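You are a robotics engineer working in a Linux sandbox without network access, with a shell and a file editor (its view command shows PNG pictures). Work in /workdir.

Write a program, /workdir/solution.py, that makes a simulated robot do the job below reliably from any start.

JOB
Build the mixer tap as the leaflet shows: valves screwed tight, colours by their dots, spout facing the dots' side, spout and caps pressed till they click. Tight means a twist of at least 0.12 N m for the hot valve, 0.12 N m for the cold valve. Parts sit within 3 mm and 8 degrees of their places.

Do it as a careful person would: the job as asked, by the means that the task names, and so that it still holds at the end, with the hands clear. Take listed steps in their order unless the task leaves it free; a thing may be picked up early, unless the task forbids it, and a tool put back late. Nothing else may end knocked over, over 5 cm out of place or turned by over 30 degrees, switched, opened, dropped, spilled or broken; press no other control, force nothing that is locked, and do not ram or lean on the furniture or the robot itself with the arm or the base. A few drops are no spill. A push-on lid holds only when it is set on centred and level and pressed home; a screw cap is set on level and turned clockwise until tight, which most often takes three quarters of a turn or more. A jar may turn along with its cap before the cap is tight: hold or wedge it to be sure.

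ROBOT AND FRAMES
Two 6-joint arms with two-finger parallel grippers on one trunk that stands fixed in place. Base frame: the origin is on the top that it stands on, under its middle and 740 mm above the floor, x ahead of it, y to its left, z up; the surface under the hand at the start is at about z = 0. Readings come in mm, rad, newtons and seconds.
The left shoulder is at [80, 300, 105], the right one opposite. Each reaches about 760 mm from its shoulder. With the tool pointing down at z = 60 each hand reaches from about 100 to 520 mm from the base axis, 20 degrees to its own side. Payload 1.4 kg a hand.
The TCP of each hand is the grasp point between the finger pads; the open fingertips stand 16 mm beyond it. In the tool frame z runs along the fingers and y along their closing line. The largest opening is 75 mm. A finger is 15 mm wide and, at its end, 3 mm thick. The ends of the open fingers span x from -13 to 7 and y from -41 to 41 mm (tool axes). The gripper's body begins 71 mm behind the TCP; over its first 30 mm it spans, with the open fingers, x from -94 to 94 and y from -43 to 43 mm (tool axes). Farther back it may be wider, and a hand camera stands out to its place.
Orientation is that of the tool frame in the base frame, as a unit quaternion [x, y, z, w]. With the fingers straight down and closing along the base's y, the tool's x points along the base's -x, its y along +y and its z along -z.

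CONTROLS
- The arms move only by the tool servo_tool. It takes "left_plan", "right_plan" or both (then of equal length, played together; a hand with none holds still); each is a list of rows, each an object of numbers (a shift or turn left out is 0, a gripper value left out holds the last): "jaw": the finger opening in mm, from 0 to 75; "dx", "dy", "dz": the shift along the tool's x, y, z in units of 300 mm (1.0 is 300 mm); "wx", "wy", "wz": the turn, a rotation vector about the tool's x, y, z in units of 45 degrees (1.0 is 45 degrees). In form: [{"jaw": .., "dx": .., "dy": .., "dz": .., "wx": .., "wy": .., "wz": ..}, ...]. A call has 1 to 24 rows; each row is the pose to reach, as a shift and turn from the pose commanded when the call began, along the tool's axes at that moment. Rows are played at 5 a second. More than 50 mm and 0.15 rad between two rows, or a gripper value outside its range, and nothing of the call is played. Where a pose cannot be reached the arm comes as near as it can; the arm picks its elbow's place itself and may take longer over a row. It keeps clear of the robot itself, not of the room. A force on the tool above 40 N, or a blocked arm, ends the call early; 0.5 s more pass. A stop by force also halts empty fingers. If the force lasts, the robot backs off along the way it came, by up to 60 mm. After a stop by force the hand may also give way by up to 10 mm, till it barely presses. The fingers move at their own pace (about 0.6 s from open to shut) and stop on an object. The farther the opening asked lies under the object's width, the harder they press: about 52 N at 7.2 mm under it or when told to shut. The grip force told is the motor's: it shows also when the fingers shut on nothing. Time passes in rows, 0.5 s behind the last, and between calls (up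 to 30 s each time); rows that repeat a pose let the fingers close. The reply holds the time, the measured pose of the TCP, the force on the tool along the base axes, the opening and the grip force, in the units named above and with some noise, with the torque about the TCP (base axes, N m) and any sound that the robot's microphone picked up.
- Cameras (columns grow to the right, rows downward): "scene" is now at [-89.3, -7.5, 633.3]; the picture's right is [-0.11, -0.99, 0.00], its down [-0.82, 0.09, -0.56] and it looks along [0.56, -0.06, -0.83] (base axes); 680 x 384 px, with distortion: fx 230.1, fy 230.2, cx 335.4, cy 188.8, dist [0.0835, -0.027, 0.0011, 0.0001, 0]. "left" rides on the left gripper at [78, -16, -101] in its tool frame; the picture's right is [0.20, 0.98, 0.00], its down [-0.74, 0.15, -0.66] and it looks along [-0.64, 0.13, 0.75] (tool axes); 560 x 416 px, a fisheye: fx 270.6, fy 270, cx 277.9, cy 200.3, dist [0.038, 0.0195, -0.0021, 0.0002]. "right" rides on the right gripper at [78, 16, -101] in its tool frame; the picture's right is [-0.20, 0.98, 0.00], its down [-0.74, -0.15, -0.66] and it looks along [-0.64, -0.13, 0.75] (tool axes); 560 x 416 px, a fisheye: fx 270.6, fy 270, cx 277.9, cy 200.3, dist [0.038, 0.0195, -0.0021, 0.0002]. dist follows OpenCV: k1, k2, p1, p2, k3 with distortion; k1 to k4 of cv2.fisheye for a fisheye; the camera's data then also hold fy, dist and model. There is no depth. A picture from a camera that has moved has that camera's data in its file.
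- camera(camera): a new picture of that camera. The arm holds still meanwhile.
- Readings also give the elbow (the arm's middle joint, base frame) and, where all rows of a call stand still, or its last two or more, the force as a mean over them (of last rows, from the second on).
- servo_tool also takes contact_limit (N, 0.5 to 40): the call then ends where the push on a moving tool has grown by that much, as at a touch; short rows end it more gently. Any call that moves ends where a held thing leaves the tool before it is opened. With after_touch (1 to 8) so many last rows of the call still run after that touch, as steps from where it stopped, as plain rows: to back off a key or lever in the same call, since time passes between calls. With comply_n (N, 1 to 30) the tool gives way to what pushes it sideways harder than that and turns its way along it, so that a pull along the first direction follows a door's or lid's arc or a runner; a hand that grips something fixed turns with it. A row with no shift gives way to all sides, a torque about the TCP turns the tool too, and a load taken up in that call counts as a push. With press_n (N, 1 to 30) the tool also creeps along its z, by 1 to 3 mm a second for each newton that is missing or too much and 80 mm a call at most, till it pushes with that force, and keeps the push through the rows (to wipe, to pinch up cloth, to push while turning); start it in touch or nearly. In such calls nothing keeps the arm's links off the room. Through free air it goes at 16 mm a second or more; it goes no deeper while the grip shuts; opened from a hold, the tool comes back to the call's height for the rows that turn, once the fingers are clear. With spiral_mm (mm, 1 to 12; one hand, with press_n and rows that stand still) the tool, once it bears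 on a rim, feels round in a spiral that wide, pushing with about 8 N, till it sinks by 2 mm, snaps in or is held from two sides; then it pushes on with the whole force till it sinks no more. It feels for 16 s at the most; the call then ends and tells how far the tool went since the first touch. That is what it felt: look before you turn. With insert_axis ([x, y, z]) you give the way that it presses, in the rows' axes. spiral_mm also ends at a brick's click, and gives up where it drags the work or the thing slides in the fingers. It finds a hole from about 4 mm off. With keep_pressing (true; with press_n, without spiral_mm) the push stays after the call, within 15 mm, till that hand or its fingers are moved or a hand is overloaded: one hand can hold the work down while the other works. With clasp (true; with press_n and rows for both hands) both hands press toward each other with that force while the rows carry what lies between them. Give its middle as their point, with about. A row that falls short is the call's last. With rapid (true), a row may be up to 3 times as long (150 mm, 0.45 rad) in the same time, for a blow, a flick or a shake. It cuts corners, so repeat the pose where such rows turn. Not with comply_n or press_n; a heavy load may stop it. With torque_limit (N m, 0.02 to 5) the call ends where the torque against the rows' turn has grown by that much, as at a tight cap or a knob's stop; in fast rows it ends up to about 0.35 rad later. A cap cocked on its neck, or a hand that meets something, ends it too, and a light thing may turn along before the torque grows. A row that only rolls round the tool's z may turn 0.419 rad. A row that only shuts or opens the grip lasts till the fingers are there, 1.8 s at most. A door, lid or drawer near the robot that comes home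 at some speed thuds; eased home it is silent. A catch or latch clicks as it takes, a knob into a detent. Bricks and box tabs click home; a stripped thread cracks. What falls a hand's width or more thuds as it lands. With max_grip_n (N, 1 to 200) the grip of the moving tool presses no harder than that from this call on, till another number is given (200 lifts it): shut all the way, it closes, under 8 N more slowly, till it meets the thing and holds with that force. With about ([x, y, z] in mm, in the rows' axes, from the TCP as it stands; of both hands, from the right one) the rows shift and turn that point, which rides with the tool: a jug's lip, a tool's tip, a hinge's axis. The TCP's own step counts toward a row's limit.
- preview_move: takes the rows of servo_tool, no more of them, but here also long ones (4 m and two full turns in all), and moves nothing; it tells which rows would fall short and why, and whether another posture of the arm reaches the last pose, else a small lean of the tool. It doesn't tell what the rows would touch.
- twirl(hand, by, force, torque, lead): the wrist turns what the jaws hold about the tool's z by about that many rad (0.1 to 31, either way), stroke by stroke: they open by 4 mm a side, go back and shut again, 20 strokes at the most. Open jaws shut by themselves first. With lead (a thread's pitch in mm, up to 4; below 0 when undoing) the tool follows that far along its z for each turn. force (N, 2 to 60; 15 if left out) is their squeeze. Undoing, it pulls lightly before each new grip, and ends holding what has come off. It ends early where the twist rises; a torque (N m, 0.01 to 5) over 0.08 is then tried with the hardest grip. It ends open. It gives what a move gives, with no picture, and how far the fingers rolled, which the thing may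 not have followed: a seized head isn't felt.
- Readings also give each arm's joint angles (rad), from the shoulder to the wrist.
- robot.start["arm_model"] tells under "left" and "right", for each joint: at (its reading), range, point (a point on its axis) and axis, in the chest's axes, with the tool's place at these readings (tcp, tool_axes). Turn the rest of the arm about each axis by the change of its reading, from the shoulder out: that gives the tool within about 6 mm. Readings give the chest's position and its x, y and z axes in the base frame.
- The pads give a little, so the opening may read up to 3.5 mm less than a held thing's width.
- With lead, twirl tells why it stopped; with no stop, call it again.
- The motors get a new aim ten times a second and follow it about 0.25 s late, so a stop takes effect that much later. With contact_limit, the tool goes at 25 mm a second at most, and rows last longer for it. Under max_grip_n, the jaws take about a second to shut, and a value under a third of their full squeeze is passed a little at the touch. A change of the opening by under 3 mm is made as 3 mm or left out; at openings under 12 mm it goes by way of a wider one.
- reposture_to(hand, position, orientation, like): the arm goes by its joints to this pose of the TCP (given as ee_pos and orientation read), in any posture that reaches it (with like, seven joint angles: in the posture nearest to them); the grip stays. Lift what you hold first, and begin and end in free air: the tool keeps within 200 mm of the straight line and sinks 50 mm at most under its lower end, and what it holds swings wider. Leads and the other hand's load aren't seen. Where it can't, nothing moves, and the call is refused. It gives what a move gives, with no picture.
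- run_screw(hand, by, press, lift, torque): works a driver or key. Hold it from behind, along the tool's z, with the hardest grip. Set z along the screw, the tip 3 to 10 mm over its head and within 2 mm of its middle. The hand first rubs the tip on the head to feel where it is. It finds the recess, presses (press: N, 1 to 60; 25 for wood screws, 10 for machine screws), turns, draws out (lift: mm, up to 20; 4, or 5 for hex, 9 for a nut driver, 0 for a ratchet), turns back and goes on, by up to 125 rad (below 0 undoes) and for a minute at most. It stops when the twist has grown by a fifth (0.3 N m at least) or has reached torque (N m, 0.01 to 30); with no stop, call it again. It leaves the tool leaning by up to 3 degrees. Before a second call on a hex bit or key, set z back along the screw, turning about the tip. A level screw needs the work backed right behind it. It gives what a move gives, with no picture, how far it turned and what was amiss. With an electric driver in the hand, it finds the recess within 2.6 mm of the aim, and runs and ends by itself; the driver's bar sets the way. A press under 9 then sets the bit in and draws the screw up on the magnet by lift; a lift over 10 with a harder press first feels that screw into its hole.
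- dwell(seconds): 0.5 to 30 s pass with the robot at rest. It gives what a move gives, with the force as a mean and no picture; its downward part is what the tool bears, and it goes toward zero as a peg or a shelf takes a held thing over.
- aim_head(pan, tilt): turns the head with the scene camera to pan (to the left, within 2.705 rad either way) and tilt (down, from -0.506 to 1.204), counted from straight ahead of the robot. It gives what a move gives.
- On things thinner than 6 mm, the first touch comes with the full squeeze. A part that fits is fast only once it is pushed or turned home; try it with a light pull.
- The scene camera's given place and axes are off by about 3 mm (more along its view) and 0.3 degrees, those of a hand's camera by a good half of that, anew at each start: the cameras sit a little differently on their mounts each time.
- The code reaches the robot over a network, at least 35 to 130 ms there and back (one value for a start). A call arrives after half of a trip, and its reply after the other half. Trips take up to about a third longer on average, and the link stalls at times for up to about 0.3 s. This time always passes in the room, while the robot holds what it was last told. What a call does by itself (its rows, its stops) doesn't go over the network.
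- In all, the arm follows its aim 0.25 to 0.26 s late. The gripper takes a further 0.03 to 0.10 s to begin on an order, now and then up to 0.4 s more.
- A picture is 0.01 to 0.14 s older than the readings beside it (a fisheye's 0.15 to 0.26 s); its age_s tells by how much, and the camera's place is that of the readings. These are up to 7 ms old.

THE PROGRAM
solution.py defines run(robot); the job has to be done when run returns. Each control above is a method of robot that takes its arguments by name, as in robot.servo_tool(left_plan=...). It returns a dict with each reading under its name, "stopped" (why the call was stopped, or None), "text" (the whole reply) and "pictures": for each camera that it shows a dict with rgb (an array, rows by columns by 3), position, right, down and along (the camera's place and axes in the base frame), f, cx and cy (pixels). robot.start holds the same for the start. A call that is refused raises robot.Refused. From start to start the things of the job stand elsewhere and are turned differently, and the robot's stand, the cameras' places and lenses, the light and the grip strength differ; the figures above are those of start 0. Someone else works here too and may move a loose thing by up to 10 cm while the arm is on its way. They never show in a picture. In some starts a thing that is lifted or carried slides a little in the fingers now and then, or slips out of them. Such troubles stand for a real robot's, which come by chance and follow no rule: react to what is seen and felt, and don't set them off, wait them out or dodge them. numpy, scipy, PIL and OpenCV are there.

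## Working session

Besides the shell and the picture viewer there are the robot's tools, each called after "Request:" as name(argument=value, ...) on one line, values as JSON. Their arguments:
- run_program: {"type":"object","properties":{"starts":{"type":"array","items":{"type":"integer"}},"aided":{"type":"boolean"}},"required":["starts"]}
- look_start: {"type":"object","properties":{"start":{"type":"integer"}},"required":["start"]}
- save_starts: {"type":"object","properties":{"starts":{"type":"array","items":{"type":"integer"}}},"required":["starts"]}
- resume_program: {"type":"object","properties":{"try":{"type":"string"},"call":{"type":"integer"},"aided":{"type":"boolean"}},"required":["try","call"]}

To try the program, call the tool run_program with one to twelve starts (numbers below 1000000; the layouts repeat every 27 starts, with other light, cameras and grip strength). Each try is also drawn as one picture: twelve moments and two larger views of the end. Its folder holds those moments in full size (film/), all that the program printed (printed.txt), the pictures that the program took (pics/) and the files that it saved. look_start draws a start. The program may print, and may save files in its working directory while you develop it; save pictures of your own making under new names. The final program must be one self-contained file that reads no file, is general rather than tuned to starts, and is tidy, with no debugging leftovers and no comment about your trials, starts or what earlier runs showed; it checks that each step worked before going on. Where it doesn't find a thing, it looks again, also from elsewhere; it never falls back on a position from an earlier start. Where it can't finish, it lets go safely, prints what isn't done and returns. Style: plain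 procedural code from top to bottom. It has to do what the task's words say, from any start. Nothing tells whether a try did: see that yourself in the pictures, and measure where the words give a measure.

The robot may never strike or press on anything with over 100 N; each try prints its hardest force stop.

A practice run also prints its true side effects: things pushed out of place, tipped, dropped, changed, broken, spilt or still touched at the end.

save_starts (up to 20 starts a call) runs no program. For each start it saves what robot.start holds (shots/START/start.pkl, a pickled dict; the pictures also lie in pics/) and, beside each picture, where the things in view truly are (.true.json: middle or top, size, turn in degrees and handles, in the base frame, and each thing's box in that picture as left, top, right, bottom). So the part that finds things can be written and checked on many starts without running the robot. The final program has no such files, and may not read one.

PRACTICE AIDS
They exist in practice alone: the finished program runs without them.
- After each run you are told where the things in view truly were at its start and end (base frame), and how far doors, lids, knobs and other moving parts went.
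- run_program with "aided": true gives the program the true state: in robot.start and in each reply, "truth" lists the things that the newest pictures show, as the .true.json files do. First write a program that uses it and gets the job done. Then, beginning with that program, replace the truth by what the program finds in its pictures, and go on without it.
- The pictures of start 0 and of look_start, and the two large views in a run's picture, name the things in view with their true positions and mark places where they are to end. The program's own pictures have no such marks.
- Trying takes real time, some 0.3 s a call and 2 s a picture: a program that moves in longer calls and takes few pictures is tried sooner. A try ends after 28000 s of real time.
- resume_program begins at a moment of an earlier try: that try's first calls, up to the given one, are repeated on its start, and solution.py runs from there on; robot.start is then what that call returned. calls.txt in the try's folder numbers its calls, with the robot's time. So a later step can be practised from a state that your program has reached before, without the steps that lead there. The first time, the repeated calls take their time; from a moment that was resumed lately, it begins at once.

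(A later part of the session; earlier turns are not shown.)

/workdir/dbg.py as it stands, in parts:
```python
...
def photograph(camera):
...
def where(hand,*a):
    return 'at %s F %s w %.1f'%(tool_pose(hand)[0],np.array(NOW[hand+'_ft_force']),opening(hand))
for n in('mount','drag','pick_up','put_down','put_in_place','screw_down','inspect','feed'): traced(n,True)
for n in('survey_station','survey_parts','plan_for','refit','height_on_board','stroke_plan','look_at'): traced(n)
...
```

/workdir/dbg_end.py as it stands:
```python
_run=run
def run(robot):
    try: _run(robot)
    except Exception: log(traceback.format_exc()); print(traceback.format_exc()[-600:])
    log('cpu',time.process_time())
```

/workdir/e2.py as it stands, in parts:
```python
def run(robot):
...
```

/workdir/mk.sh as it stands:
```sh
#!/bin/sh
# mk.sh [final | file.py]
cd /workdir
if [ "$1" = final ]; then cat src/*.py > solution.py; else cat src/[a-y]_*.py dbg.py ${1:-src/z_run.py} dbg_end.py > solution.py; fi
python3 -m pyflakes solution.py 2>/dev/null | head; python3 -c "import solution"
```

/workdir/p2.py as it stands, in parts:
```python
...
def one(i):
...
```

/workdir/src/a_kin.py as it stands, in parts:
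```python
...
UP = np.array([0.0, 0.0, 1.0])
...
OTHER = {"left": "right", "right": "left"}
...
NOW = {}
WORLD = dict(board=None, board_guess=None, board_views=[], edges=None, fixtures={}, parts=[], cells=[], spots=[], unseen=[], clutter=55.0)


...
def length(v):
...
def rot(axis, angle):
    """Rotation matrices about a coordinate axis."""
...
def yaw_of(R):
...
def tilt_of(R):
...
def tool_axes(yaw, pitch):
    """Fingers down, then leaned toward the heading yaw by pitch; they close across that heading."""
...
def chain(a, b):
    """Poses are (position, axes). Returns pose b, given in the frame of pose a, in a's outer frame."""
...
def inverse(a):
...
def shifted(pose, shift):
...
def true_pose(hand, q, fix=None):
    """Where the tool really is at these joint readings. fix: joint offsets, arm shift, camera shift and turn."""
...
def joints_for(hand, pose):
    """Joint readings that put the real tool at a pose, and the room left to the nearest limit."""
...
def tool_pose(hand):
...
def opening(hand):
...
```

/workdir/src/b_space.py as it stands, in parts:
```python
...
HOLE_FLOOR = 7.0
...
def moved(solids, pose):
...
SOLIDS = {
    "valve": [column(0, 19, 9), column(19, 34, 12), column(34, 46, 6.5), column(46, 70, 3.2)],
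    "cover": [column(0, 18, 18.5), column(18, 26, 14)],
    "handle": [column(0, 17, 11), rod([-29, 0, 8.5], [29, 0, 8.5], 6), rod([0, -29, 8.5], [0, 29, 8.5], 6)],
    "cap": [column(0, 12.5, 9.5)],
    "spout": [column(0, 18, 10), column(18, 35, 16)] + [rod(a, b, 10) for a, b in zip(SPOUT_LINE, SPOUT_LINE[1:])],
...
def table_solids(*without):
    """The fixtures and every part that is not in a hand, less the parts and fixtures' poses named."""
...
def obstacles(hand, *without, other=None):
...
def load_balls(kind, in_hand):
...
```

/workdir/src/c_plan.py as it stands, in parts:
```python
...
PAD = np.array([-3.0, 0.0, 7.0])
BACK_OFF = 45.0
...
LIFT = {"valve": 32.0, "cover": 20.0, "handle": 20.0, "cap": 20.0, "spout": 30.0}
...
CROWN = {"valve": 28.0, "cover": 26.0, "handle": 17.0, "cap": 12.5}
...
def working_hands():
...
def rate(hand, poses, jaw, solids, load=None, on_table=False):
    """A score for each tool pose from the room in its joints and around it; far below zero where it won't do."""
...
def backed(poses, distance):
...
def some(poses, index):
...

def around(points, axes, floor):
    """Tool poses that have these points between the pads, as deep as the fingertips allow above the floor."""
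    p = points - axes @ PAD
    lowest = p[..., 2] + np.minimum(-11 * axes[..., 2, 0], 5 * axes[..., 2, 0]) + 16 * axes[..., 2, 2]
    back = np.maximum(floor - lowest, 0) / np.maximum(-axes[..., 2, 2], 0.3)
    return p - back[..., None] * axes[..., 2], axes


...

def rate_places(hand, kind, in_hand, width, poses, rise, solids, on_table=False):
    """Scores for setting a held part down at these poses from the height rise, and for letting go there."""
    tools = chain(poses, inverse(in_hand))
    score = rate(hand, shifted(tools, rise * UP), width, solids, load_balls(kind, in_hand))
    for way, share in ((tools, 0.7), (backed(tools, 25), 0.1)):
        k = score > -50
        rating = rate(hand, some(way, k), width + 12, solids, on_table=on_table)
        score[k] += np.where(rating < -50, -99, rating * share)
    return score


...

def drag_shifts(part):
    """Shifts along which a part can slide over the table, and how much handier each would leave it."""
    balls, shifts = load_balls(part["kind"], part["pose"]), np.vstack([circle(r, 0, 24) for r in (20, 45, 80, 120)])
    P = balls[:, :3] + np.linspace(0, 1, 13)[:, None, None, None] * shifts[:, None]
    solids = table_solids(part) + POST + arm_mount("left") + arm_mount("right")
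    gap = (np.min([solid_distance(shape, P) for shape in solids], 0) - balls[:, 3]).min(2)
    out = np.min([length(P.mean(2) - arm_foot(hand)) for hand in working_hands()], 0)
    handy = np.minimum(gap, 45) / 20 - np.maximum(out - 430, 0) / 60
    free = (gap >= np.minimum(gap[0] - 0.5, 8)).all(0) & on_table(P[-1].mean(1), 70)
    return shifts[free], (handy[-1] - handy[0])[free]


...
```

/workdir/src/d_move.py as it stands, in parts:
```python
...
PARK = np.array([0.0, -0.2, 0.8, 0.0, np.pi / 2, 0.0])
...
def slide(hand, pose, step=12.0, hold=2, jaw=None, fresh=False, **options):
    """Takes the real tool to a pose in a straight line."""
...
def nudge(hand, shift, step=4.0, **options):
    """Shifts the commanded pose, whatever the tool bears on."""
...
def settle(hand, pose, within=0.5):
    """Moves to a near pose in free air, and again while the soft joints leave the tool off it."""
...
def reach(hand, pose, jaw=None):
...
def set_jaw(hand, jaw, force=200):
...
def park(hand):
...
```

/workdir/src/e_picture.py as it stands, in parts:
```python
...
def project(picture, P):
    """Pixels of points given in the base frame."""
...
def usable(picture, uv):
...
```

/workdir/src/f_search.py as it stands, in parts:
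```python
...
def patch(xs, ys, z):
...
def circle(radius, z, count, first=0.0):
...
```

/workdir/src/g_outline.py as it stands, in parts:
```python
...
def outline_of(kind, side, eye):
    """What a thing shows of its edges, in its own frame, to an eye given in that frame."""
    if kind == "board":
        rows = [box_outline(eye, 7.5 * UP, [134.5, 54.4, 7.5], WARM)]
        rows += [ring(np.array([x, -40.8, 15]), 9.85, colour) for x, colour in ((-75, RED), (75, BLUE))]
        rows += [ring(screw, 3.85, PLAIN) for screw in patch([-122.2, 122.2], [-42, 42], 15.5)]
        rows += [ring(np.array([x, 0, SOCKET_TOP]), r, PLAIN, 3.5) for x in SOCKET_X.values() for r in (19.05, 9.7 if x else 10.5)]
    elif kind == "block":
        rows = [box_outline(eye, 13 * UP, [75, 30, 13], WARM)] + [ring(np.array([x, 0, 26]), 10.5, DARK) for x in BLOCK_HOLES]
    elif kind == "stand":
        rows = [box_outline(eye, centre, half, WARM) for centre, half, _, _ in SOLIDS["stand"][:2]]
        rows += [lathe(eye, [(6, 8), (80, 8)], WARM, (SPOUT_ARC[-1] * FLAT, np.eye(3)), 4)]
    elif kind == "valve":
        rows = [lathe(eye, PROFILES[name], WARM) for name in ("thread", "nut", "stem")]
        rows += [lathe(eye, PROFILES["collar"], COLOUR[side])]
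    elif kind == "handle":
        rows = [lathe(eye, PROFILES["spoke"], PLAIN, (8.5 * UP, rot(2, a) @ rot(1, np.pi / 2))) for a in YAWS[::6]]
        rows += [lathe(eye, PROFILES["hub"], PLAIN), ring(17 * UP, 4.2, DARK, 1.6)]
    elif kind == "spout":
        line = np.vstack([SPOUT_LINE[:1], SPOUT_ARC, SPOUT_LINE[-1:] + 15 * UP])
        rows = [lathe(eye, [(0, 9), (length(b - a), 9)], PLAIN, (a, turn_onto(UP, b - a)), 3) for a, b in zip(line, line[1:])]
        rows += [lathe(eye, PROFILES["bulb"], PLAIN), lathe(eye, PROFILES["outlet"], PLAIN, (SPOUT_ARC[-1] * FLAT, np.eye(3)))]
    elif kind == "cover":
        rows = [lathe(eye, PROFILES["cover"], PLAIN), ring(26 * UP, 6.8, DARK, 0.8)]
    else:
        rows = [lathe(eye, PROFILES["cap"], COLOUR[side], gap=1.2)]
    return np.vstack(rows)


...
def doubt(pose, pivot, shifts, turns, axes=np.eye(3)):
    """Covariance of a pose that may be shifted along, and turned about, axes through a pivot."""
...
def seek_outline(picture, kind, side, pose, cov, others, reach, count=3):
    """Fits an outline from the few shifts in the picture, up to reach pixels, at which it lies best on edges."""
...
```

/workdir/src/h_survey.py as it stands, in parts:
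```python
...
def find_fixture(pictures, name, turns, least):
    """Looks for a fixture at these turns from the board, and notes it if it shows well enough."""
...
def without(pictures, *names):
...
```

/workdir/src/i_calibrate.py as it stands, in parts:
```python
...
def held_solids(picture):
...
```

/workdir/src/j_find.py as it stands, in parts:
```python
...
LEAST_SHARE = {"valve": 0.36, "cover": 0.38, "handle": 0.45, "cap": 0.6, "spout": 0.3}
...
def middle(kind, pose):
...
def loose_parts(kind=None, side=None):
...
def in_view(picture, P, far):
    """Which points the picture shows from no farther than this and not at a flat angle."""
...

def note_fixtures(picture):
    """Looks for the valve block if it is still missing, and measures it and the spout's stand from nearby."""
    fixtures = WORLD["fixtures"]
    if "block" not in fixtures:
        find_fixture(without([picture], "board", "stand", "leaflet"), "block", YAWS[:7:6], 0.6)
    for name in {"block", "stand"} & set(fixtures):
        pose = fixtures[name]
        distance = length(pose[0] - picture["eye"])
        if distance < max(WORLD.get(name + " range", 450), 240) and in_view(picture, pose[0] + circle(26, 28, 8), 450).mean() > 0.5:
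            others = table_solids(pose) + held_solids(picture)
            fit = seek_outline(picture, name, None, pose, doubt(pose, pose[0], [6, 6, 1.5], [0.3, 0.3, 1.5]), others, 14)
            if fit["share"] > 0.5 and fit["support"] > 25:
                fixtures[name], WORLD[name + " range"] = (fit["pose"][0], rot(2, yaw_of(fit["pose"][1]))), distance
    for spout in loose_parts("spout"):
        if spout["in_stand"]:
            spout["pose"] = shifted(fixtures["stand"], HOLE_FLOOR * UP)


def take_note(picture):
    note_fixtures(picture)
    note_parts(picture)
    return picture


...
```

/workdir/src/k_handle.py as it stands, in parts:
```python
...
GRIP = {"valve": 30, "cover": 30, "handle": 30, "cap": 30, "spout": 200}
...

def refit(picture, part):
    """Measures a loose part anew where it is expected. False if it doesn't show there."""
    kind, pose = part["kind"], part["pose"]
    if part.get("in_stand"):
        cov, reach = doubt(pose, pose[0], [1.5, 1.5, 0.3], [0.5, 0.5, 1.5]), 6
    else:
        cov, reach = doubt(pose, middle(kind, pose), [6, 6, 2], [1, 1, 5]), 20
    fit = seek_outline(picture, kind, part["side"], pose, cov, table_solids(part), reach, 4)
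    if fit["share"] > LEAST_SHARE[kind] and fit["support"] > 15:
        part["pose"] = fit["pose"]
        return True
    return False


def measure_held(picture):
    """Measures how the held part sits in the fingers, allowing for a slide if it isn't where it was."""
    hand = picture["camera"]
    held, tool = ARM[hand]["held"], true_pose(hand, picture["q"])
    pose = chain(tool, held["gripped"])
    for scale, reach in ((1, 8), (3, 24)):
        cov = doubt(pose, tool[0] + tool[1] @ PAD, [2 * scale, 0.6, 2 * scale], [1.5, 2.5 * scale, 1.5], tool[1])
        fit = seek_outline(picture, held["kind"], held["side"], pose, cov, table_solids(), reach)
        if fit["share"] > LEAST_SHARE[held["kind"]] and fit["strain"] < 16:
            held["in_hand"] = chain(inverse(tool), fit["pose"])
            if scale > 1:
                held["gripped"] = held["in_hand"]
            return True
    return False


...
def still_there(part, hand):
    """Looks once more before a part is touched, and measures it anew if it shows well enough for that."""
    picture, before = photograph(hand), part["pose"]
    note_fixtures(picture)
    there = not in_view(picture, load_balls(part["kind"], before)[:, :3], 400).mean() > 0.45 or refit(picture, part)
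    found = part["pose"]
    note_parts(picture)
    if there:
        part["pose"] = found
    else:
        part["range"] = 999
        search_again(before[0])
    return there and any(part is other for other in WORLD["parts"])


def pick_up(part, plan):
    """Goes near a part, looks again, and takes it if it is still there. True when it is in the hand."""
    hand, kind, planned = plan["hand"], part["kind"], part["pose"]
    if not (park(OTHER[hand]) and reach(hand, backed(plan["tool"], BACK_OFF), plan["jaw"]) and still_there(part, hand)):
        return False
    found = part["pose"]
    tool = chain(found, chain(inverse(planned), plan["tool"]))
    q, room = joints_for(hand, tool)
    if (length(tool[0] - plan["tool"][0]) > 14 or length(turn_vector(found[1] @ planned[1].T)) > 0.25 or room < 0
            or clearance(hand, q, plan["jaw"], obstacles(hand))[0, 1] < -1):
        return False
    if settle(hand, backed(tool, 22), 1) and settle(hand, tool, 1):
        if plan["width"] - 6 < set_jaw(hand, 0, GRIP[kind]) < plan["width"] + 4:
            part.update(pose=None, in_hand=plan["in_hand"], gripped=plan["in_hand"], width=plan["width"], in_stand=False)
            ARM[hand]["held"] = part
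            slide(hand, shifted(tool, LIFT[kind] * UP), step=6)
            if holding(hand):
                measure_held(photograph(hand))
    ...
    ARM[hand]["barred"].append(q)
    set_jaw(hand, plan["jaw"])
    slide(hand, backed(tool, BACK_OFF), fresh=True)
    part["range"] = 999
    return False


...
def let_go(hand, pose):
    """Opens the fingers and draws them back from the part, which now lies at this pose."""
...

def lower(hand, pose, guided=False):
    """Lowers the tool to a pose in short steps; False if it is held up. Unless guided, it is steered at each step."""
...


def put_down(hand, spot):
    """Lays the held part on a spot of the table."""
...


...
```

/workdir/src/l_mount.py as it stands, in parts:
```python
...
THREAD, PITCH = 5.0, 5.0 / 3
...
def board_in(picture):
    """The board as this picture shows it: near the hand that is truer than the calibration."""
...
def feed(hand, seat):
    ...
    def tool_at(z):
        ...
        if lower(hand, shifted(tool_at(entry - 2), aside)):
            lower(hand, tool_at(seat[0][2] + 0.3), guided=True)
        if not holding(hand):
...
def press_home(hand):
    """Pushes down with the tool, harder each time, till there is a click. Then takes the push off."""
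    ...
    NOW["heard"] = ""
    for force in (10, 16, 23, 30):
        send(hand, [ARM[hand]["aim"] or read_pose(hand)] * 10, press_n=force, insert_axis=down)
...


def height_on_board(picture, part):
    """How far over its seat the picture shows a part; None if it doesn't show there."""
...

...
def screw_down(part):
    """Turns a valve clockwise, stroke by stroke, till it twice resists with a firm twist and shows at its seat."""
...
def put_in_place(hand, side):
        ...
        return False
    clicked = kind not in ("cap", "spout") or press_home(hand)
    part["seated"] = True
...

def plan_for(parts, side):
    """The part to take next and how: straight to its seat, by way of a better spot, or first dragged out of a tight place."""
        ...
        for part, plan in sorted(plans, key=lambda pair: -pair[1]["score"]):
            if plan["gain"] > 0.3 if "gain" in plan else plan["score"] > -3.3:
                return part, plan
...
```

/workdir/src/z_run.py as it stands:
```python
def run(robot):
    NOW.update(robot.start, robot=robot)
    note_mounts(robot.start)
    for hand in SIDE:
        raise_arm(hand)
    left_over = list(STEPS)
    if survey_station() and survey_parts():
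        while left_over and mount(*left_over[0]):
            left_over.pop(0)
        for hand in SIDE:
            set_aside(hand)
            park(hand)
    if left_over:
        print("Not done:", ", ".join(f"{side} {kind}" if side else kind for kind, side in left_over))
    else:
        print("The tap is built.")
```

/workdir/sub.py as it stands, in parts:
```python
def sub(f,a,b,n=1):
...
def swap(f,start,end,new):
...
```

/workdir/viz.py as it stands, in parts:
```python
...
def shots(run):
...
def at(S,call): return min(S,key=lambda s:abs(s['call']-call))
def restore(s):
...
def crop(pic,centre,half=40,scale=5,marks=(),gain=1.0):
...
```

```bash
cd /workdir; cp -r src src_032; cat > ed.py <<'E'
from sub import *
# ---- planner
swap('c_plan.py','def around(','def rate_places(','''def around(points, axes, floor, pad=PAD):
    """Tool poses that have these points between the pads, as deep as the fingertips allow above the floor."""
    p = points - (axes @ pad[..., None])[..., 0]
    lowest = p[..., 2] + np.minimum(-11 * axes[..., 2, 0], 5 * axes[..., 2, 0]) + 16 * axes[..., 2, 2]
    back = np.maximum(floor - lowest, 0) / np.maximum(-axes[..., 2, 2], 0.3)
    return p - back[..., None] * axes[..., 2], axes


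def family(yaws, z, lean, width, jaw, merit, skew=0, roll=0, pad=PAD):
    """Grasps that differ in their turn about the part's axis. They bring the point at height z on it to pad."""
    return np.array([(yaw, *np.radians([lean, skew, roll]), z, width, jaw, merit, *pad) for yaw in yaws])


def rough_valve_grasps():
    """Grasps that serve only to shift a lying valve: skewed ones turn it as the fingers shut, others pinch it lengthwise."""
    across = [family(YAWS, z, sign * lean, width, jaw + abs(skew) / 3, -abs(lean - 100) / 100 - abs(skew) / 30 - cost, skew)
              for z, width, jaw, cost in ((27.5, 24, 42, 0), (27.5, 24, 32, 0.5), (9, 18, 32, 0.6), (56, 8, 24, 1))
              for lean in (55, 75, 98, 120, 135, 143) for sign in (-1, 1) for skew in (-45, -25, 0, 25, 45)]
    lengthwise = [family(np.radians(np.arange(0, 360, 3)), z, 90 + lean, z, z + 16, -cost, 0, sign * (90 + roll),
                         (x + out * np.cos(way), sign * z / 2, deep + out * np.sin(way)))
                  for z, out, cost in ((46, 5.5, 0.7), (34, 7.5, 1.0)) for sign in (-1, 1)
                  for x, deep, way, lean, roll in ((5, 11, 0, 0, 12), (4.5, 15.5, 0.8, 8, 8), (4.5, 15.5, 0.8, 16, 0),
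                                                   (4.5, 15.5, 0.8, 0, 16), (4.5, 15.5, 0.8, 16, 16), (0, 16, 1.57, 12, 0))]
    return across + lengthwise


def grasp_families(kind):
    leans = (-25, -15, 0, 10, 20, 30, 38, 44, 47, 50, 53)
    if kind == "valve":
        return [family(YAWS, 27.5, lean, 24, jaw, -min(abs(lean), 60) / 100 - cost) for jaw, cost in ((42, 0), (33, 0.5))
                for lean in (*range(-75, -50, 3), *range(-45, 61, 15), *range(66, 80, 3))]
    if kind == "handle":
        return [family(YAWS[first::6], 8.5, lean, width, jaw, -abs(lean - 20) / 50 - cost)
                for first, width, jaw, cost in ((0, 57, 75, 0), (3, 30, 48, 1.2)) for lean in leans]
    if kind == "spout":
        return [family([yaw], z, lean, 18, 44, -z / 80 - abs(abs(lean) - 60) / 60)
                for z in (48, 65, 85) for yaw in YAWS for lean in (-90, -75, -60, -45, 30, 45, 60, 75, 90)]
    z, width = (6, 37) if kind == "cover" else (4, 19)
    return [family(YAWS, z + high, lean, width, width + spare, -abs(lean - 20) / 50 - high / 8 - (spare < 18) / 2)
            for lean in leans for spare in (18, 10) for high in (0, 8 if kind == "cover" else 3)]


def picks(hand, part, pose, solids, rough=False):
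    """The best way to take the part at this pose, for each family of grasps that has one."""
    kind, upright = part["kind"], tilt_of(pose[1]) < 0.5
    families = rough_valve_grasps() if rough and not upright else grasp_families(kind)
    member, table = np.repeat(np.arange(len(families)), [len(rows) for rows in families]), np.vstack(families)
    yaw, lean, skew, roll, z, width, jaw, merit = table[:, :8].T
    points, gripped = pose[0] + z[:, None] * pose[1][:, 2], rot(2, skew) @ pose[1]
    axes = gripped @ tool_axes(yaw, lean) @ rot(2, roll)
    tools = around(points, axes, pose[0][2] + 22 if kind == "valve" and upright else 2.0, table[:, 8:])
    askew = np.abs(axes[:, 2, 1]) * (roll == 0)
    score = np.where((axes[:, 2, 2] < 0.02) & (askew < (0.55 if rough else 0.3)), merit - 2 * askew, -99)
    score[joints_for(hand, shifted(tools, LIFT[kind] * UP))[1] < 0.012] = -99
    solids = solids + moved(SOLIDS[kind], pose)
    for size in set(jaw):
        for distance, share in ((0, 0.6), (BACK_OFF, 0.2), (18, 0.2), (9, 0), (30, 0)):
            k = np.nonzero((score > -50) & (jaw == size))[0]
            rating = rate(hand, backed(some(tools, k), distance), size, solids, on_table=True)
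            score[k] += np.where(rating < -50, -99, rating * share)
    found = []
    for i in set(member[score > -50]):
        k = np.argmax(np.where(member == i, score, -999))
        in_hand = chain(inverse(some(tools, k)), (points[k] - z[k] * gripped[k, :, 2], gripped[k]))
        found.append(dict(hand=hand, tool=some(tools, k), in_hand=in_hand, width=width[k], jaw=jaw[k], score=score[k], ease=score[k]))
    return sorted(found, key=lambda pick: -pick["score"])


''')
# ---- fixtures / spout
swap('j_find.py','def note_fixtures(','def take_note(','''def note_fixtures(picture):
    """Looks for the valve block if it is still missing, and measures it and the spout on its stand from nearby."""
    fixtures = WORLD["fixtures"]
    if "block" not in fixtures:
        find_fixture(without([picture], "board", "stand", "leaflet"), "block", YAWS[:7:6], 0.6)
    things = [("block", fixtures["block"], fixtures["block"])] if "block" in fixtures else []
    for name, pose, thing in things + [("spout", part["pose"], part) for part in loose_parts("spout") if part["in_stand"]]:
        P = pose[0] + circle(26, 28, 8) if name == "block" else load_balls(name, pose)[:, :3]
        distance, others = length(P.mean(0) - picture["eye"]), table_solids(thing) + held_solids(picture)
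        if distance < max(WORLD["ranges"][name], 240) and usable(picture, project(picture, P)).mean() > 0.5:
            fit = seek_outline(picture, name, None, pose, doubt(pose, pose[0], [6, 6, 1.5], [0.3, 0.3, 1.5]), others, 18, 4)
            if fit["share"] > (0.5 if name == "block" else 0.38) and fit["support"] > 30:
                WORLD["ranges"][name], pose = distance, (fit["pose"][0], rot(2, yaw_of(fit["pose"][1])))
                if name == "block":
                    fixtures["block"] = pose
                else:
                    thing["pose"], fixtures["stand"] = pose, shifted(pose, -HOLE_FLOOR * UP)


''')
sub('a_kin.py','unseen=[], clutter=55.0)','unseen=[],\n             clutter=55.0, ranges=dict(block=450, spout=400))')
swap('g_outline.py','    elif kind == "stand":','    elif kind == "valve":','')
swap('k_handle.py','def refit(','def measure_held(','''def refit(picture, part):
    """Measures a loose part anew where it is expected. False if it doesn't show there."""
    kind, pose = part["kind"], part["pose"]
    cov = doubt(pose, middle(kind, pose), [6, 6, 2], [3, 3, 5] if kind == "valve" else [1, 1, 2 if kind == "spout" else 5])
    fit = seek_outline(picture, kind, part["side"], pose, cov, table_solids(part), 20, 4)
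    if fit["share"] > LEAST_SHARE[kind] and fit["support"] > 15:
        part["pose"] = fit["pose"]
        return True
    return False


''')
sub('k_handle.py','''    there = not in_view(picture, load_balls(part["kind"], before)[:, :3], 400).mean() > 0.45 or refit(picture, part)
''','''    shown = in_view(picture, load_balls(part["kind"], before)[:, :3], 400).mean() > 0.45
    there = (part.get("in_stand") or shown) and refit(picture, part) or part.get("in_stand") or not shown
''')
sub('k_handle.py','''    if settle(hand, backed(tool, 22), 1) and settle(hand, tool, 1):
        if plan["width"] - 6 < set_jaw(hand, 0, GRIP[kind]) < plan["width"] + 4:
''','''    if settle(hand, backed(tool, 22), 1) and (lower(hand, tool, 6, -tool[1][:, 2], 8) or length(tool_pose(hand)[0] - tool[0]) < 4):
        narrowest, widest = (4, 50) if "spot" in plan else (plan["width"] - 6, plan["width"] + 4)
        if narrowest < set_jaw(hand, 0, GRIP[kind]) < widest or abs(opening(hand) - plan["width"]) < 4:
''')
sub('k_handle.py','''gripped=plan["in_hand"], width=plan["width"], in_stand''','''gripped=plan["in_hand"], width=max(plan["width"], opening(hand)), in_stand''')
sub('k_handle.py','''    slide(hand, backed(tool, BACK_OFF), fresh=True)
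    part["range"] = 999
''','''    slide(hand, backed(tool, BACK_OFF), fresh=True)
    part["range"] = 0 if part.get("in_stand") else 999
''')
swap('k_handle.py','def lower(','def put_down(','''def lower(hand, pose, step=3.0, up=UP, patience=3.5, guided=False):
    """Lowers the tool to a pose in short steps; False if it is held up. Unless guided, it is steered at each step."""
    lag = 0
    while lag < patience:
        above = (tool_pose(hand)[0] - pose[0]) @ up
        if above < 0.6:
            return True
        down = min(above, step)
        if not (nudge(hand, -down * up) if guided else slide(hand, shifted(pose, (above - down) * up), fresh=True)):
            return False
        lag = max(0, lag + max(down, 1.5) - above + (tool_pose(hand)[0] - pose[0]) @ up)
    return False


''')
sub('l_mount.py','lower(hand, tool_at(seat[0][2] + 0.3), guided=True)','lower(hand, tool_at(seat[0][2] + 0.3), 5, guided=True)')
sub('l_mount.py','for force in (10, 16, 23, 30):','for force in (10, 16, 23, 29):')
sub('l_mount.py','def height_on_board(','''def press_cap(cap):
    """Sets the shut fingertips on a cap that rests on its stem, and presses it home."""
    top, leans = cap["pose"][0] + CROWN["cap"] * UP, np.radians(np.repeat([0, 8, 16, 28, 40], len(YAWS)))
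    tools = tips_on(top, tool_axes(np.tile(YAWS, 5), leans))
    scores = {hand: rate(hand, tools, 0, obstacles(hand, cap, other=PARK)) - 4 * leans
              + rate(hand, shifted(tools, 30 * UP), 0, obstacles(hand, other=PARK)) for hand in working_hands()}
    hand = max(scores, key=lambda hand: scores[hand].max())
    tool = some(tools, scores[hand].argmax())
    if not (scores[hand].max() > -50 and park(OTHER[hand]) and reach(hand, shifted(tool, 30 * UP), 40)):
        return None
    tool = chain(board_in(photograph(hand)), chain(inverse(WORLD["board"]), tool))
    set_jaw(hand, 0)
    settle(hand, shifted(tool, 7 * UP), 1)
    lower(hand, shifted(tool, UP))
    clicked = press_home(hand)
    slide(hand, shifted(tool, 30 * UP), fresh=True)
    set_jaw(hand, 40)
    return hand if clicked else None


def height_on_board(''')
swap('l_mount.py','    clicked = kind not in','def plan_for(','''    clicked = kind != "spout" or press_home(hand)
    part["seated"] = True
    let_go(hand, seat)
    if kind == "valve":
        part["pose"] = shifted(seat, -THREAD * UP)
        return screw_down(part)
    if kind == "cap":
        hand = clicked = press_cap(part) or press_cap(part)
    high = height_on_board(photograph(hand), part) if clicked else None
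    return high is not None and high < 2.5


''')
sub('l_mount.py','''if plan["gain"] > 0.3 if "gain" in plan else plan["score"] > -3.3:''','''if plan["gain"] > 0.3 if "gain" in plan else plan["score"] > -3.3 or "spot" in plan and plan["ease"] > -2.6:''')
sub('c_plan.py','def drag_shifts(','''def tips_on(points, axes):
    """Tool poses that set the lowest part of the shut fingertips on these points."""
    corners = patch([-10, 4], [-1.5, 1.5], 16) @ axes.transpose(0, 2, 1)
    weights = np.exp(-corners[..., 2:] / 1.5)
    return points - (corners * weights).sum(1) / weights.sum(1), axes


def drag_shifts(''')
E
python3 ed.py && ./mk.sh && sed -i 's/e\[.score.\]>-3.5/(e["score"]>-3.3 or "spot" in e and e["ease"]>-2.6)/; s/%sw%d %.1f.%(.~.\*(.spot. in e),e\[.width.\],e\[.score.\])/%sw%d %.1f e%.1f'"'"'%("~"*("spot" in e),e["width"],e["score"],e["ease"])/' p2.py && time OMP_NUM_THREADS=1 python3 p2.py 2 3 4 5 6 15 20 25 26
```

```text
2: valve r431 b(-212,18) [~w24 -2.1 e-0.2]
    valve r588 b(-329,124) [~w46 -2.7 e-1.1]
3: cap r133 b(424,81) [~w19 -2.0 e-1.5]
    valve r505 b(-336,97) [~w46 -2.8 e-1.1]
4: valve r428 b(-96,133) [~w24 -2.5 e-0.2]
    valve r577 b(-253,132) [NONE] drag(69,39) l30 s4.8 g3.0 [~w24 -2.8 e-0.4]
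5: valve r546 b(-196,133) [~w46 -3.1 e-1.3]
    valve r623 b(-311,142) [NONE] drag(11,43) l41 s1.6 g1.6 [~w46 -3.7 e-1.5]
6: valve r510 b(-140,125) [~w24 -2.8 e-0.8]
    valve r687 b(-246,268) [NONE] drag(0,-80) l52 s0.2 g1.3 [w24 -2.9 e-2.1]
15: valve r558 b(-263,136) [~w46 -2.8 e-1.1]
20: valve r602 b(-263,154) [~w8 -4.0 e-1.8]
    valve r359 direct -3.1
25: valve r546 b(-159,179) [~w24 -2.8 e-0.6]
    valve r588 b(-273,165) [~w46 -2.8 e-1.1]
26: valve r454 b(-163,126) [~w46 -2.7 e-1.0]
    valve r602 b(-275,232) [~w46 -2.8 e-1.0]
real	1m8.956s
user	2m13.643s
sys	0m0.882s
```

```bash
cd /workdir; sed -i "s/for n in('mount','drag',/for n in('mount','press_cap','drag',/" dbg.py; ./mk.sh
```

```text
(no output)
```

Request:
run_program(starts=[15,3,25,1], aided=true)

```text
start 15: the program ran to its end; ended at 893 s after 464 calls; force stops 0; side effects: none; picture: runs/033_start15/film.png
truly, at the start (base frame, mm): valve cover middle [249.0, 156.0, 13.0], turned 21.0 degrees; cross handle middle [580.0, 496.0, 9.0], turned -52.0 degrees; valve cover middle [379.0, -23.0, 13.0], turned 162.0 degrees; cross handle middle [167.0, 187.0, 9.0], turned -108.0 degrees; hot valve middle [522.0, 127.0, 11.0], turned 98.0 degrees; index cap middle [82.0, -47.0, 6.0], turned -76.0 degrees; cold valve middle [610.0, 202.0, 11.0], turned 36.0 degrees; index cap middle [455.0, 376.0, 6.0], turned 42.0 degrees; spout middle [260.0, -104.0, 88.0], turned -135.0 degrees; tap leaflet middle [525.0, -131.0, 133.0], turned -130.0 degrees
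truly, at the end (base frame, mm): valve cover middle [272.0, 60.0, 75.0], turned 64.0 degrees; cross handle middle [272.0, 60.0, 97.0], turned -132.0 degrees; valve cover middle [378.0, 166.0, 75.0], turned 117.0 degrees; cross handle middle [378.0, 166.0, 97.0], turned -131.0 degrees; hot valve middle [378.0, 166.0, 77.0], turned 90.0 degrees; index cap middle [128.0, 187.0, 10.0], turned 127.0 degrees; cold valve middle [272.0, 60.0, 77.0], turned 178.0 degrees; index cap middle [455.0, 376.0, 6.0], turned 42.0 degrees; spout middle [260.0, -104.0, 88.0], turned -135.0 degrees
Not done: hot cap, cold cap, spout

start 3: the program ran to its end; ended at 1436 s after 683 calls; force stops 0; side effects: none; picture: runs/033_start3/film.png
truly, at the start (base frame, mm): valve cover middle [266.0, 515.0, 13.0], turned -18.0 degrees; cross handle middle [192.0, 396.0, 9.0], turned -83.0 degrees; valve cover middle [82.0, 38.0, 13.0], turned 178.0 degrees; cross handle middle [324.0, 97.0, 9.0], turned -170.0 degrees; hot valve middle [326.0, 392.0, 11.0], turned -126.0 degrees; index cap middle [14.0, -175.0, 6.0], turned 123.0 degrees; cold valve middle [563.0, 352.0, 11.0], turned -64.0 degrees; index cap middle [588.0, 456.0, 6.0], turned 50.0 degrees; spout middle [189.0, -33.0, 88.0], turned -135.0 degrees; tap leaflet middle [530.0, 37.0, 133.0], turned -145.0 degrees
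truly, at the end (base frame, mm): valve cover middle [307.0, 237.0, 75.0], turned 27.0 degrees; cross handle middle [307.0, 237.0, 97.0], turned 131.0 degrees; valve cover middle [202.0, 131.0, 75.0], turned -80.0 degrees; cross handle middle [201.0, 131.0, 97.0], turned 136.0 degrees; index cap middle [308.0, 237.0, 113.0], turned -179.0 degrees; index cap middle [202.0, 131.0, 114.0], turned -54.0 degrees; spout middle [189.0, -33.0, 88.0], turned -135.0 degrees
Not done: cold cap, spout

start 25: the program ran to its end; ended at 986 s after 558 calls; force stops 0; side effects: none; picture: runs/033_start25/film.png
truly, at the start (base frame, mm): valve cover middle [500.0, 117.0, 13.0], turned -80.0 degrees; cross handle middle [191.0, 219.0, 9.0], turned -7.0 degrees; valve cover middle [158.0, -64.0, 13.0], turned -77.0 degrees; cross handle middle [405.0, 22.0, 9.0], turned 159.0 degrees; hot valve middle [567.0, 97.0, 11.0], turned 43.0 degrees; index cap middle [145.0, -162.0, 6.0], turned -146.0 degrees; cold valve middle [638.0, 188.0, 11.0], turned -130.0 degrees; index cap middle [551.0, 341.0, 6.0], turned -47.0 degrees; spout middle [260.0, -104.0, 88.0], turned -135.0 degrees; tap leaflet middle [587.0, -131.0, 133.0], turned -136.0 degrees
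truly, at the end (base frame, mm): valve cover middle [272.0, 60.0, 75.0], turned 167.0 degrees; cross handle middle [378.0, 166.0, 97.0], turned 48.0 degrees; valve cover middle [378.0, 166.0, 75.0], turned 44.0 degrees; cross handle middle [272.0, 60.0, 97.0], turned -139.0 degrees; index cap middle [378.0, 166.0, 113.0], turned -70.0 degrees; cold valve middle [272.0, 60.0, 77.0], turned 164.0 degrees; index cap middle [614.0, 91.0, 10.0], turned -37.0 degrees; spout middle [260.0, -104.0, 88.0], turned -135.0 degrees
Not done: cold cap, spout

start 1: the program ran to its end; ended at 1225 s after 576 calls; force stops 0; side effects: none; picture: runs/033_start1/film.png
truly, at the start (base frame, mm): valve cover middle [399.0, 325.0, 13.0], turned -24.0 degrees; cross handle middle [599.0, 221.0, 9.0], turned -46.0 degrees; valve cover middle [303.0, -82.0, 13.0], turned -9.0 degrees; cross handle middle [175.0, 197.0, 9.0], turned -112.0 degrees; hot valve middle [396.0, 221.0, 11.0], turned -8.0 degrees; index cap middle [-62.0, -72.0, 6.0], turned 146.0 degrees; cold valve middle [477.0, 367.0, 11.0], turned -41.0 degrees; index cap middle [525.0, 437.0, 6.0], turned -129.0 degrees; spout middle [189.0, -104.0, 88.0], turned -135.0 degrees; tap leaflet middle [565.0, -37.0, 133.0], turned -131.0 degrees
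truly, at the end (base frame, mm): valve cover middle [307.0, 166.0, 75.0], turned -71.0 degrees; cross handle middle [202.0, 60.0, 97.0], turned -44.0 degrees; valve cover middle [202.0, 60.0, 75.0], turned -100.0 degrees; cross handle middle [308.0, 166.0, 98.0], turned -48.0 degrees; index cap middle [308.0, 166.0, 114.0], turned 150.0 degrees; cold valve middle [202.0, 60.0, 77.0], turned 77.0 degrees; index cap middle [525.0, 437.0, 6.0], turned -129.0 degrees; spout middle [189.0, -104.0, 88.0], turned -135.0 degrees
Not done: hot cap, cold cap, spout
```

```bash
cd /workdir; python3 summ.py 033; for s in 15 1; do echo == $s; awk '/ mount cap/{p=1} p' runs/033_start$s/log.txt | grep -v "parts \[" | cut -c1-190 | head -42; done
```

```text
033_start1 o inspect!58 o25 inspect!144 calls 576 cpu 93 | 144:va-ho L~ o inspect!167 L held@189 b? z-0.0 | 242:va-co L~ o inspect!267 L b? z0.32 | 343:co-ho L z-1.0 | 379:co-co R z-0.2 | 421:ha-ho L z0.02 | 453:ha-co L refit!455 pick_up!455 o inspect!460 o L z-0.4 | 499:ca-ho R held@543 p10 p16 p23 p29 press_home!552 press_cap!554 held@563 p10 p16 p23 p29 press_home!572 press_cap!574 put_in_place!574 FAILED
033_start3 o38 inspect!178 calls 683 cpu 109 | 178:va-ho L h? z-0.8 | 246:va-co L~ o inspect!271 L STOP@285(the held thing left the tool; the comman) feed!285 put_in_place!285 o L~ o inspect!313 L held@336 z-0.6 | 396:co-ho L z-1.4 | 432:co-co L b? b? z-0.3 | 470:ha-ho L z-0.4 | 500:ha-co L refit!502 pick_up!502 o inspect!504 L held@528 held@538 z-0.5 | 559:ca-ho L held@568 p4 p4 p4 p4 p4 drag!575 o inspect!580 L p10 p16 snap z-1.1 | 623:ca-co L p10 p16 p23 p29 press_home!662 press_cap!664 p10 p16 p23 p29 press_home!679 press_cap!681 put_in_place!681 FAILED
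033_start15 o8 inspect!85 o3 inspect!92 calls 464 cpu 55 | 92:va-ho L z0.23 | 162:va-co L~ o inspect!187 L held@211 z0.14 | 255:co-ho L z-1.2 | 292:co-co L z-0.3 | 329:ha-ho L z-0.2 | 362:ha-co L z-0.2 | 395:ca-ho L held@419 p10 p16 p23 p29 press_home!441 press_cap!443 p10 p16 p23 p29 press_home!460 press_cap!462 put_in_place!462 FAILED
033_start25 o inspect!56 o inspect!61 o inspect!66 calls 558 cpu 60 | 66:va-ho L~ o inspect!95 L z-0.3 | 171:va-co L held@182 h? held@195 held@205 held@214 held@224 held@233 held@246 z-0.2 | 286:co-ho L refit!288 pick_up!288 L z-0.3 | 323:co-co o L z-0.3 | 362:ha-ho L z-0.4 | 392:ha-co L held@414 held@424 z-0.5 | 444:ca-ho L held@456 h? p10 p16 p23 snap z0.06 | 494:ca-co L held@517 held@528 p10 p16 p23 p29 press_home!537 press_cap!539 p10 p16 p23 p29 press_home!554 press_cap!556 put_in_place!556 FAILED
== 15
 395  mount cap hot
 395   plan_for [hot cap [ 84.4 -51.3  -0.1] t0] hot -> [hot cap [ 84.4 -51.3  -0.1] t0, plan left w19 j37 s-0.4 tool [ 88.7 -43.8  18.7] lean 20] 
 395   pick_up hot cap [ 84.4 -51.3  -0.1] t0 plan left w19 j37 s-0.4 tool [ 88.7 -43.8  18.7] lean 20
 397    refit pic hot cap [ 84.4 -51.3  -0.1] t0 -> True 
 404    lower left [ 86.7 -50.6  20.6] t160 6 [0.2 0.3 0.9] 8 -> True at [ 87.1 -51.2  20.2] F [ 0.6 -0.9  3. ] w 37.1
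 405    grip 17.9 at [ 87.3 -51.4  20.3] F [-0.5 -1.4  3.4] w 17.9
 407    grip 17.9 at [ 87.3 -50.3  37.4] F [-0.1 -0.2 -1.3] w 17.9
 408    measure_held pic -> True shift [1.7 0.1 0.7] turn [-0.2  0.4  0. ]
 408   pick_up -> True 
 408   put_in_place left hot
 408    feed left [-75.    0.  105.5] t0
 410     grip 17.9 at [375.3 163.9 141.9] F [-1.3  1.9  0. ] w 17.9
 411     measure_held pic -> True shift [ 1.3 -0.1  0.9] turn [ 0. -0.  0.]
 411     board fit 0.83/107 [-0.2  0.  -1. ] foot [-75.5   2.5 123.3]
 416     lower left [373.  165.4 129.2] t160 -> True at [371.8 164.5 129.3] F [ 1.7 -0.6  1.1] w 17.9
 419     lower left [373.  165.4 125. ] t160 5 -> False at [372.1 165.5 125.8] F [-1.2  0.6  6.1] w 17.9
 420     grip 17.9 at [372.2 165.5 125.7] F [0.3 0.4 6.5] w 17.9
 421     measure_held pic -> True shift [ 0. -0.  0.] turn [0. 0. 0.]
 421     board fit 0.82/122 [ 0.3  1.  -1.8] foot [-73.4  -0.6 108. ]
 421    feed -> [373.2 165.3 124.8] t161 
 423    press_cap hot cap [380.9 165.4 105.5] t0
 425     board fit 0.78/127 [ 0.5  0.4 -1.4] 
 426     grip 0.0 at [379.8 164.6 164.5] F [ 1.8 -1.2  0.5] w 0.0
 431     lower left [380.1 166.6 133.8] t164 -> True at [380.5 166.7 134.2] F [-1.4  0.6 -0.4] w 0.0
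 431     press_home left
 432      PRESS 10 at [380.7 167.  125. ] F [-4.3  1.7  8.2] w 0.0 []
 433      PRESS 16 at [380.1 166.7 124.1] F [-4.4  1.1 16.4] w 0.0 []
 434      PRESS 23 at [380.  167.  122.7] F [-3.2  2.2 24.7] w 0.0 []
 435      PRESS 29 at [379.1 167.5 117.8] F [-7.3  3.6 28.1] w 0.0 []
 441     press_home -> False at [380.  166.  125.8] F [-3.7  2.1  2.2] w 0.0
 443    press_cap -> None 
 443    press_cap hot cap [380.9 165.4 105.5] t0
 445     board fit 0.79/134 [-0.3 -0.2 -1. ] 
 446     grip 0.0 at [378.3 166.2 163.2] F [ 0.1  0.1 -1.4] w 0.0
 450     lower left [379.3 165.9 134.2] t164 -> True at [380.  165.4 134.1] F [-0.4  0.7  0. ] w 0.0
 450     press_home left
 451      PRESS 10 at [379.7 165.  125.1] F [-0.7  1.  11.7] w 0.0 []
 452      PRESS 16 at [379.6 165.  124.3] F [-1.8  1.7 16.6] w 0.0 []
 453      PRESS 23 at [379.8 165.4 122.6] F [-2.9  1.7 22.8] w 0.0 []
 454      PRESS 29 at [378.2 165.6 118. ] F [-4.9  2.3 29.4] w 0.0 []
 460     press_home -> False at [379.9 165.3 125.6] F [-2.7  2.4  4.1] w 0.0
 462    press_cap -> None 
== 1
 499  mount cap hot
 499   plan_for [hot cap [-60.6 -70.1  -0.1] t0] hot -> [hot cap [-60.6 -70.1  -0.1] t0, plan right w19 j37 s-0.7 tool [-69.  -78.4  18.4] lean 29] 
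 499   pick_up hot cap [-60.6 -70.1  -0.1] t0 plan right w19 j37 s-0.7 tool [-69.  -78.4  18.4] lean 29
 505    refit pic hot cap [-60.6 -70.1  -0.1] t0 -> True 
 512    lower right [-68.3 -74.2  19. ] t150 6 [-0.4 -0.4  0.9] 8 -> True at [-68.9 -74.4  18.8] F [-2.  1.  1.] w 36.8
 513    grip 17.8 at [-69.2 -74.5  18.7] F [ 0.6  0.1 -0.4] w 17.8
 515    grip 17.8 at [-68.1 -74.3  38.5] F [-1.6 -0.2 -1.7] w 17.8
 516    measure_held pic -> True shift [-0.3  0.1 -1.5] turn [ 0.1 -1.5 -0.1]
 516   pick_up -> True 
 516   put_in_place right hot
 516    feed right [-75.    0.  105.5] t0
 520     grip 17.8 at [304.9 157.8 139.4] F [1.  0.8 0.4] w 17.8
 521     measure_held pic -> True shift [-1.   0.2 -0.5] turn [-0.2 -0.4 -0. ]
 521     board fit 0.83/96 [-0.6 -0.1  1.1] foot [-76.8   1.  120.3]
 526     lower right [302.3 156.9 128.8] t151 -> True at [302.  156.8 129. ] F [1.5 5.  2.2] w 17.8
 528     lower right [302.3 156.9 124.6] t151 5 -> True at [303.1 158.1 124.3] F [2.9 5.6 5.9] w 17.8
 529     grip 17.8 at [303.1 158.1 124. ] F [1.9 3.3 3.8] w 17.8
 530     measure_held pic -> True shift [ 0.9 -0.1  0.3] turn [0.  0.7 0. ]
 530     board fit 0.80/103 [-0.7  0.2  0.6] foot [-75.4   0.1 104.1]
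 530    feed -> [302.9 157.8 125.7] t149 
 532    press_cap hot cap [311.6 165.7 105.5] t0
 537     board fit 0.79/136 [-0.8  0.4 -2. ] 
 538     grip 0.0 at [312.  165.9 166.8] F [-1.3  1.5 -1.8] w 0.0
 543     lower left [309.5 166.9 133. ] t172 -> False at [308.2 167.1 133.3] F [ 1.2 -0.2 13. ] w 0.0
 543     press_home left
 544      PRESS 10 at [308.5 167.7 133.3] F [ 0.7 -0.5 11.6] w 0.0 []
 545      PRESS 16 at [308.3 167.6 132.9] F [-0.7  0.1 17.2] w 0.0 []
 546      PRESS 23 at [307.9 167.7 132.2] F [ 0.6  0.3 22.9] w 0.0 []
 547      PRESS 29 at [306.6 168.1 127.8] F [-0.2  0.3 30.3] w 0.0 []
 552     press_home -> False at [309.6 166.7 134.6] F [-2.1  1.2  3.1] w 0.0
 554    press_cap -> None 
 554    press_cap hot cap [311.6 165.7 105.5] t0
 556     board fit 0.80/140 [-0.8  0.5 -2.1] 
 557     grip 0.0 at [310.5 165.4 163.1] F [ 0.1 -0.2  0.3] w 0.0
 563     lower left [309.6 166.8 132.9] t172 -> False at [308.2 167.6 133.6] F [-2.5  0.2 10.4] w 0.0
 563     press_home left
 564      PRESS 10 at [307.8 167.9 133.4] F [-1.5 -1.4 12.7] w 0.0 []
 565      PRESS 16 at [307.8 167.8 132.6] F [-1.  -0.9 18.5] w 0.0 []
 566      PRESS 23 at [307.5 167.8 132.1] F [-1.1 -1.2 23.3] w 0.0 []
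 567      PRESS 29 at [306.1 167.8 127.5] F [-0.6 -0.5 29.4] w 0.0 []
 572     press_home -> False at [309.  166.9 134.8] F [-2.4  0.5  3.2] w 0.0
 574    press_cap -> None 
```

```bash
cd /workdir; cat > look.py <<'E'
from viz import *
ims=[]
for a in sys.argv[1:]:
    run,calls,*rest=a.split(':'); S=shots(run); tgt=[float(x) for x in rest[0].split(',')] if rest else None
    for c in calls.split(','):
        s=at(S,int(c)); pic=restore(s); h=s['camera']
        P=chain(WORLD['board'],(np.array(tgt),np.eye(3)))[0] if tgt else true_pose(h,pic['q'])[0]+true_pose(h,pic['q'])[1]@PAD
        half=float(rest[1]) if len(rest)>1 else 55
        im=crop(pic,P,half,190/half); cv2.putText(im,'%s %d'%(run[4:],s['call']),(5,20),0,.6,(0,255,255),2); ims.append(im)
        print(run,s['call'],s['tag'],[(t['name'][:5],t['centre'],t['tilt']) for t in s['now'].get('truth',[]) if length(np.array(t['centre'])-P)<40])
n=min(4,len(ims))
while len(ims)%n: ims.append(ims[0]*0)
cv2.imwrite('v/a.png',np.vstack([np.hstack(ims[k:k+n]) for k in range(0,len(ims),n)]))
E
python3 look.py 033_start15:411,421,425,445:-75,0,112 033_start1:521,530,537,556:-75,0,112 033_start3:640,648,666:75,0,112; awk '/ mount cap cold/{p=1} p' runs/033_start25/log.txt | grep -v "parts \[" | cut -c1-170 | sed -n 10,36p
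```

```text
033_start15 411 mount/put_in_place/feed [('valve', [378.0, 166.0, 75.0], 0), ('cross', [378.0, 166.0, 97.0], 1), ('hot v', [378.0, 166.0, 77.0], 0), ('index', [376.0, 164.0, 134.0], 2)]
033_start15 421 mount/put_in_place/feed [('valve', [378.0, 166.0, 75.0], 0), ('cross', [378.0, 166.0, 97.0], 1), ('hot v', [378.0, 166.0, 77.0], 0), ('index', [373.0, 165.0, 118.0], 2)]
033_start15 425 mount/put_in_place/press_cap [('valve', [378.0, 166.0, 75.0], 0), ('cross', [378.0, 166.0, 97.0], 1), ('hot v', [378.0, 166.0, 77.0], 0)]
033_start15 445 mount/put_in_place/press_cap [('valve', [378.0, 166.0, 75.0], 0), ('cross', [378.0, 166.0, 97.0], 1), ('hot v', [378.0, 166.0, 77.0], 0)]
033_start1 521 mount/put_in_place/feed [('valve', [307.0, 166.0, 75.0], 0), ('cross', [308.0, 166.0, 98.0], 0), ('hot v', [308.0, 166.0, 77.0], 0), ('index', [308.0, 165.0, 129.0], 2)]
033_start1 530 mount/put_in_place/feed [('valve', [307.0, 166.0, 75.0], 0), ('cross', [308.0, 166.0, 98.0], 0), ('hot v', [308.0, 166.0, 77.0], 0), ('index', [307.0, 166.0, 114.0], 0)]
033_start1 537 mount/put_in_place/press_cap [('valve', [307.0, 166.0, 75.0], 0), ('cross', [308.0, 166.0, 98.0], 0), ('hot v', [308.0, 166.0, 77.0], 0), ('index', [308.0, 166.0, 114.0], 0)]
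033_start1 556 mount/put_in_place/press_cap [('valve', [307.0, 166.0, 75.0], 0), ('cross', [308.0, 166.0, 98.0], 0), ('hot v', [308.0, 166.0, 77.0], 0), ('index', [308.0, 166.0, 114.0], 0)]
033_start3 638 mount/put_in_place/feed [('valve', [202.0, 131.0, 75.0], 0), ('cross', [201.0, 131.0, 97.0], 1), ('cold ', [202.0, 131.0, 77.0], 0), ('index', [199.0, 131.0, 129.0], 1)]
033_start3 646 mount/put_in_place/feed [('valve', [202.0, 131.0, 75.0], 0), ('cross', [201.0, 131.0, 97.0], 1), ('cold ', [202.0, 131.0, 77.0], 0), ('index', [201.0, 130.0, 114.0], 2)]
033_start3 666 mount/put_in_place/press_cap [('valve', [202.0, 131.0, 75.0], 0), ('cross', [201.0, 131.0, 97.0], 1), ('cold ', [202.0, 131.0, 77.0], 0), ('index', [202.0, 131.0, 114.0], 0)]
 506   put_in_place left cold
 506    feed left [ 75.    0.  105.5] t0
 509     grip 17.9 at [276.8  69.2 141.7] F [ 2.4 -1.3  0.4] w 17.9
 510     measure_held pic -> True shift [-0.1  0.1 -0.2] turn [-0.1  0.   0. ]
 510     board fit 0.82/135 [-0.3 -0.9  1.3] foot [ 74.5  -0.8 121.8]
 515     lower left [275.1  68.1 130.2] t160 -> True at [275.1  67.9 130.4] F [ 1.2 -1.6  3. ] w 17.9
 517     lower left [275.1  68.1 126. ] t160 5 -> False at [275.8  65.6 127. ] F [0.1 0.1 8.9] w 18.2
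 518     grip 18.2 at [276.1  65.5 126. ] F [0.3 0.6 7.8] w 18.2
 519     measure_held pic -> True shift [-1.9  0.  -1.3] turn [-0.  -0.1 -0. ]
 519     board fit 0.81/138 [-0.1 -0.6  0.4] foot [ 79.4   2.8 108.9]
 519    feed -> [275.1  69.4 124.1] t160 
 521    press_cap cold cap [275.6  60.4 105.5] t0
 523     board fit 0.86/243 [0.5 0.3 1.5] 
 524     grip 0.0 at [273.3  61.6 164. ] F [-0.3 -0.6  1.2] w 0.0
 528     lower left [274.9  61.3 136.5] t172 -> False at [272.9  60.8 138.3] F [ 0.6 -0.7 10.2] w 0.0
 528     press_home left
 529      PRESS 10 at [268.8  56.9 135.1] F [-1.6 -1.4  6.2] w 0.0 []
 530      PRESS 16 at [272.7  60.8 125.9] F [-0.1  0.3 17.2] w 0.0 []
 531      PRESS 23 at [272.2  61.3 125.1] F [-0.6 -1.4 23.8] w 0.0 []
 532      PRESS 29 at [271.7  62.  120.4] F [-0.3 -0.9 29.9] w 0.0 []
 537     press_home -> False at [272.8  60.9 127.1] F [-2.5  1.4  4.4] w 0.0
 539    press_cap -> None 
 539    press_cap cold cap [275.6  60.4 105.5] t0
 541     board fit 0.84/236 [0.1 0.3 1.5] 
 542     grip 0.0 at [275.7  61.5 163.6] F [-0.4 -0.5  0. ] w 0.0
 545     lower left [274.6  61.2 136.4] t172 -> True at [274.6  60.7 136.2] F [ 1.  -1.1  1.3] w 0.0
 545     press_home left
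```

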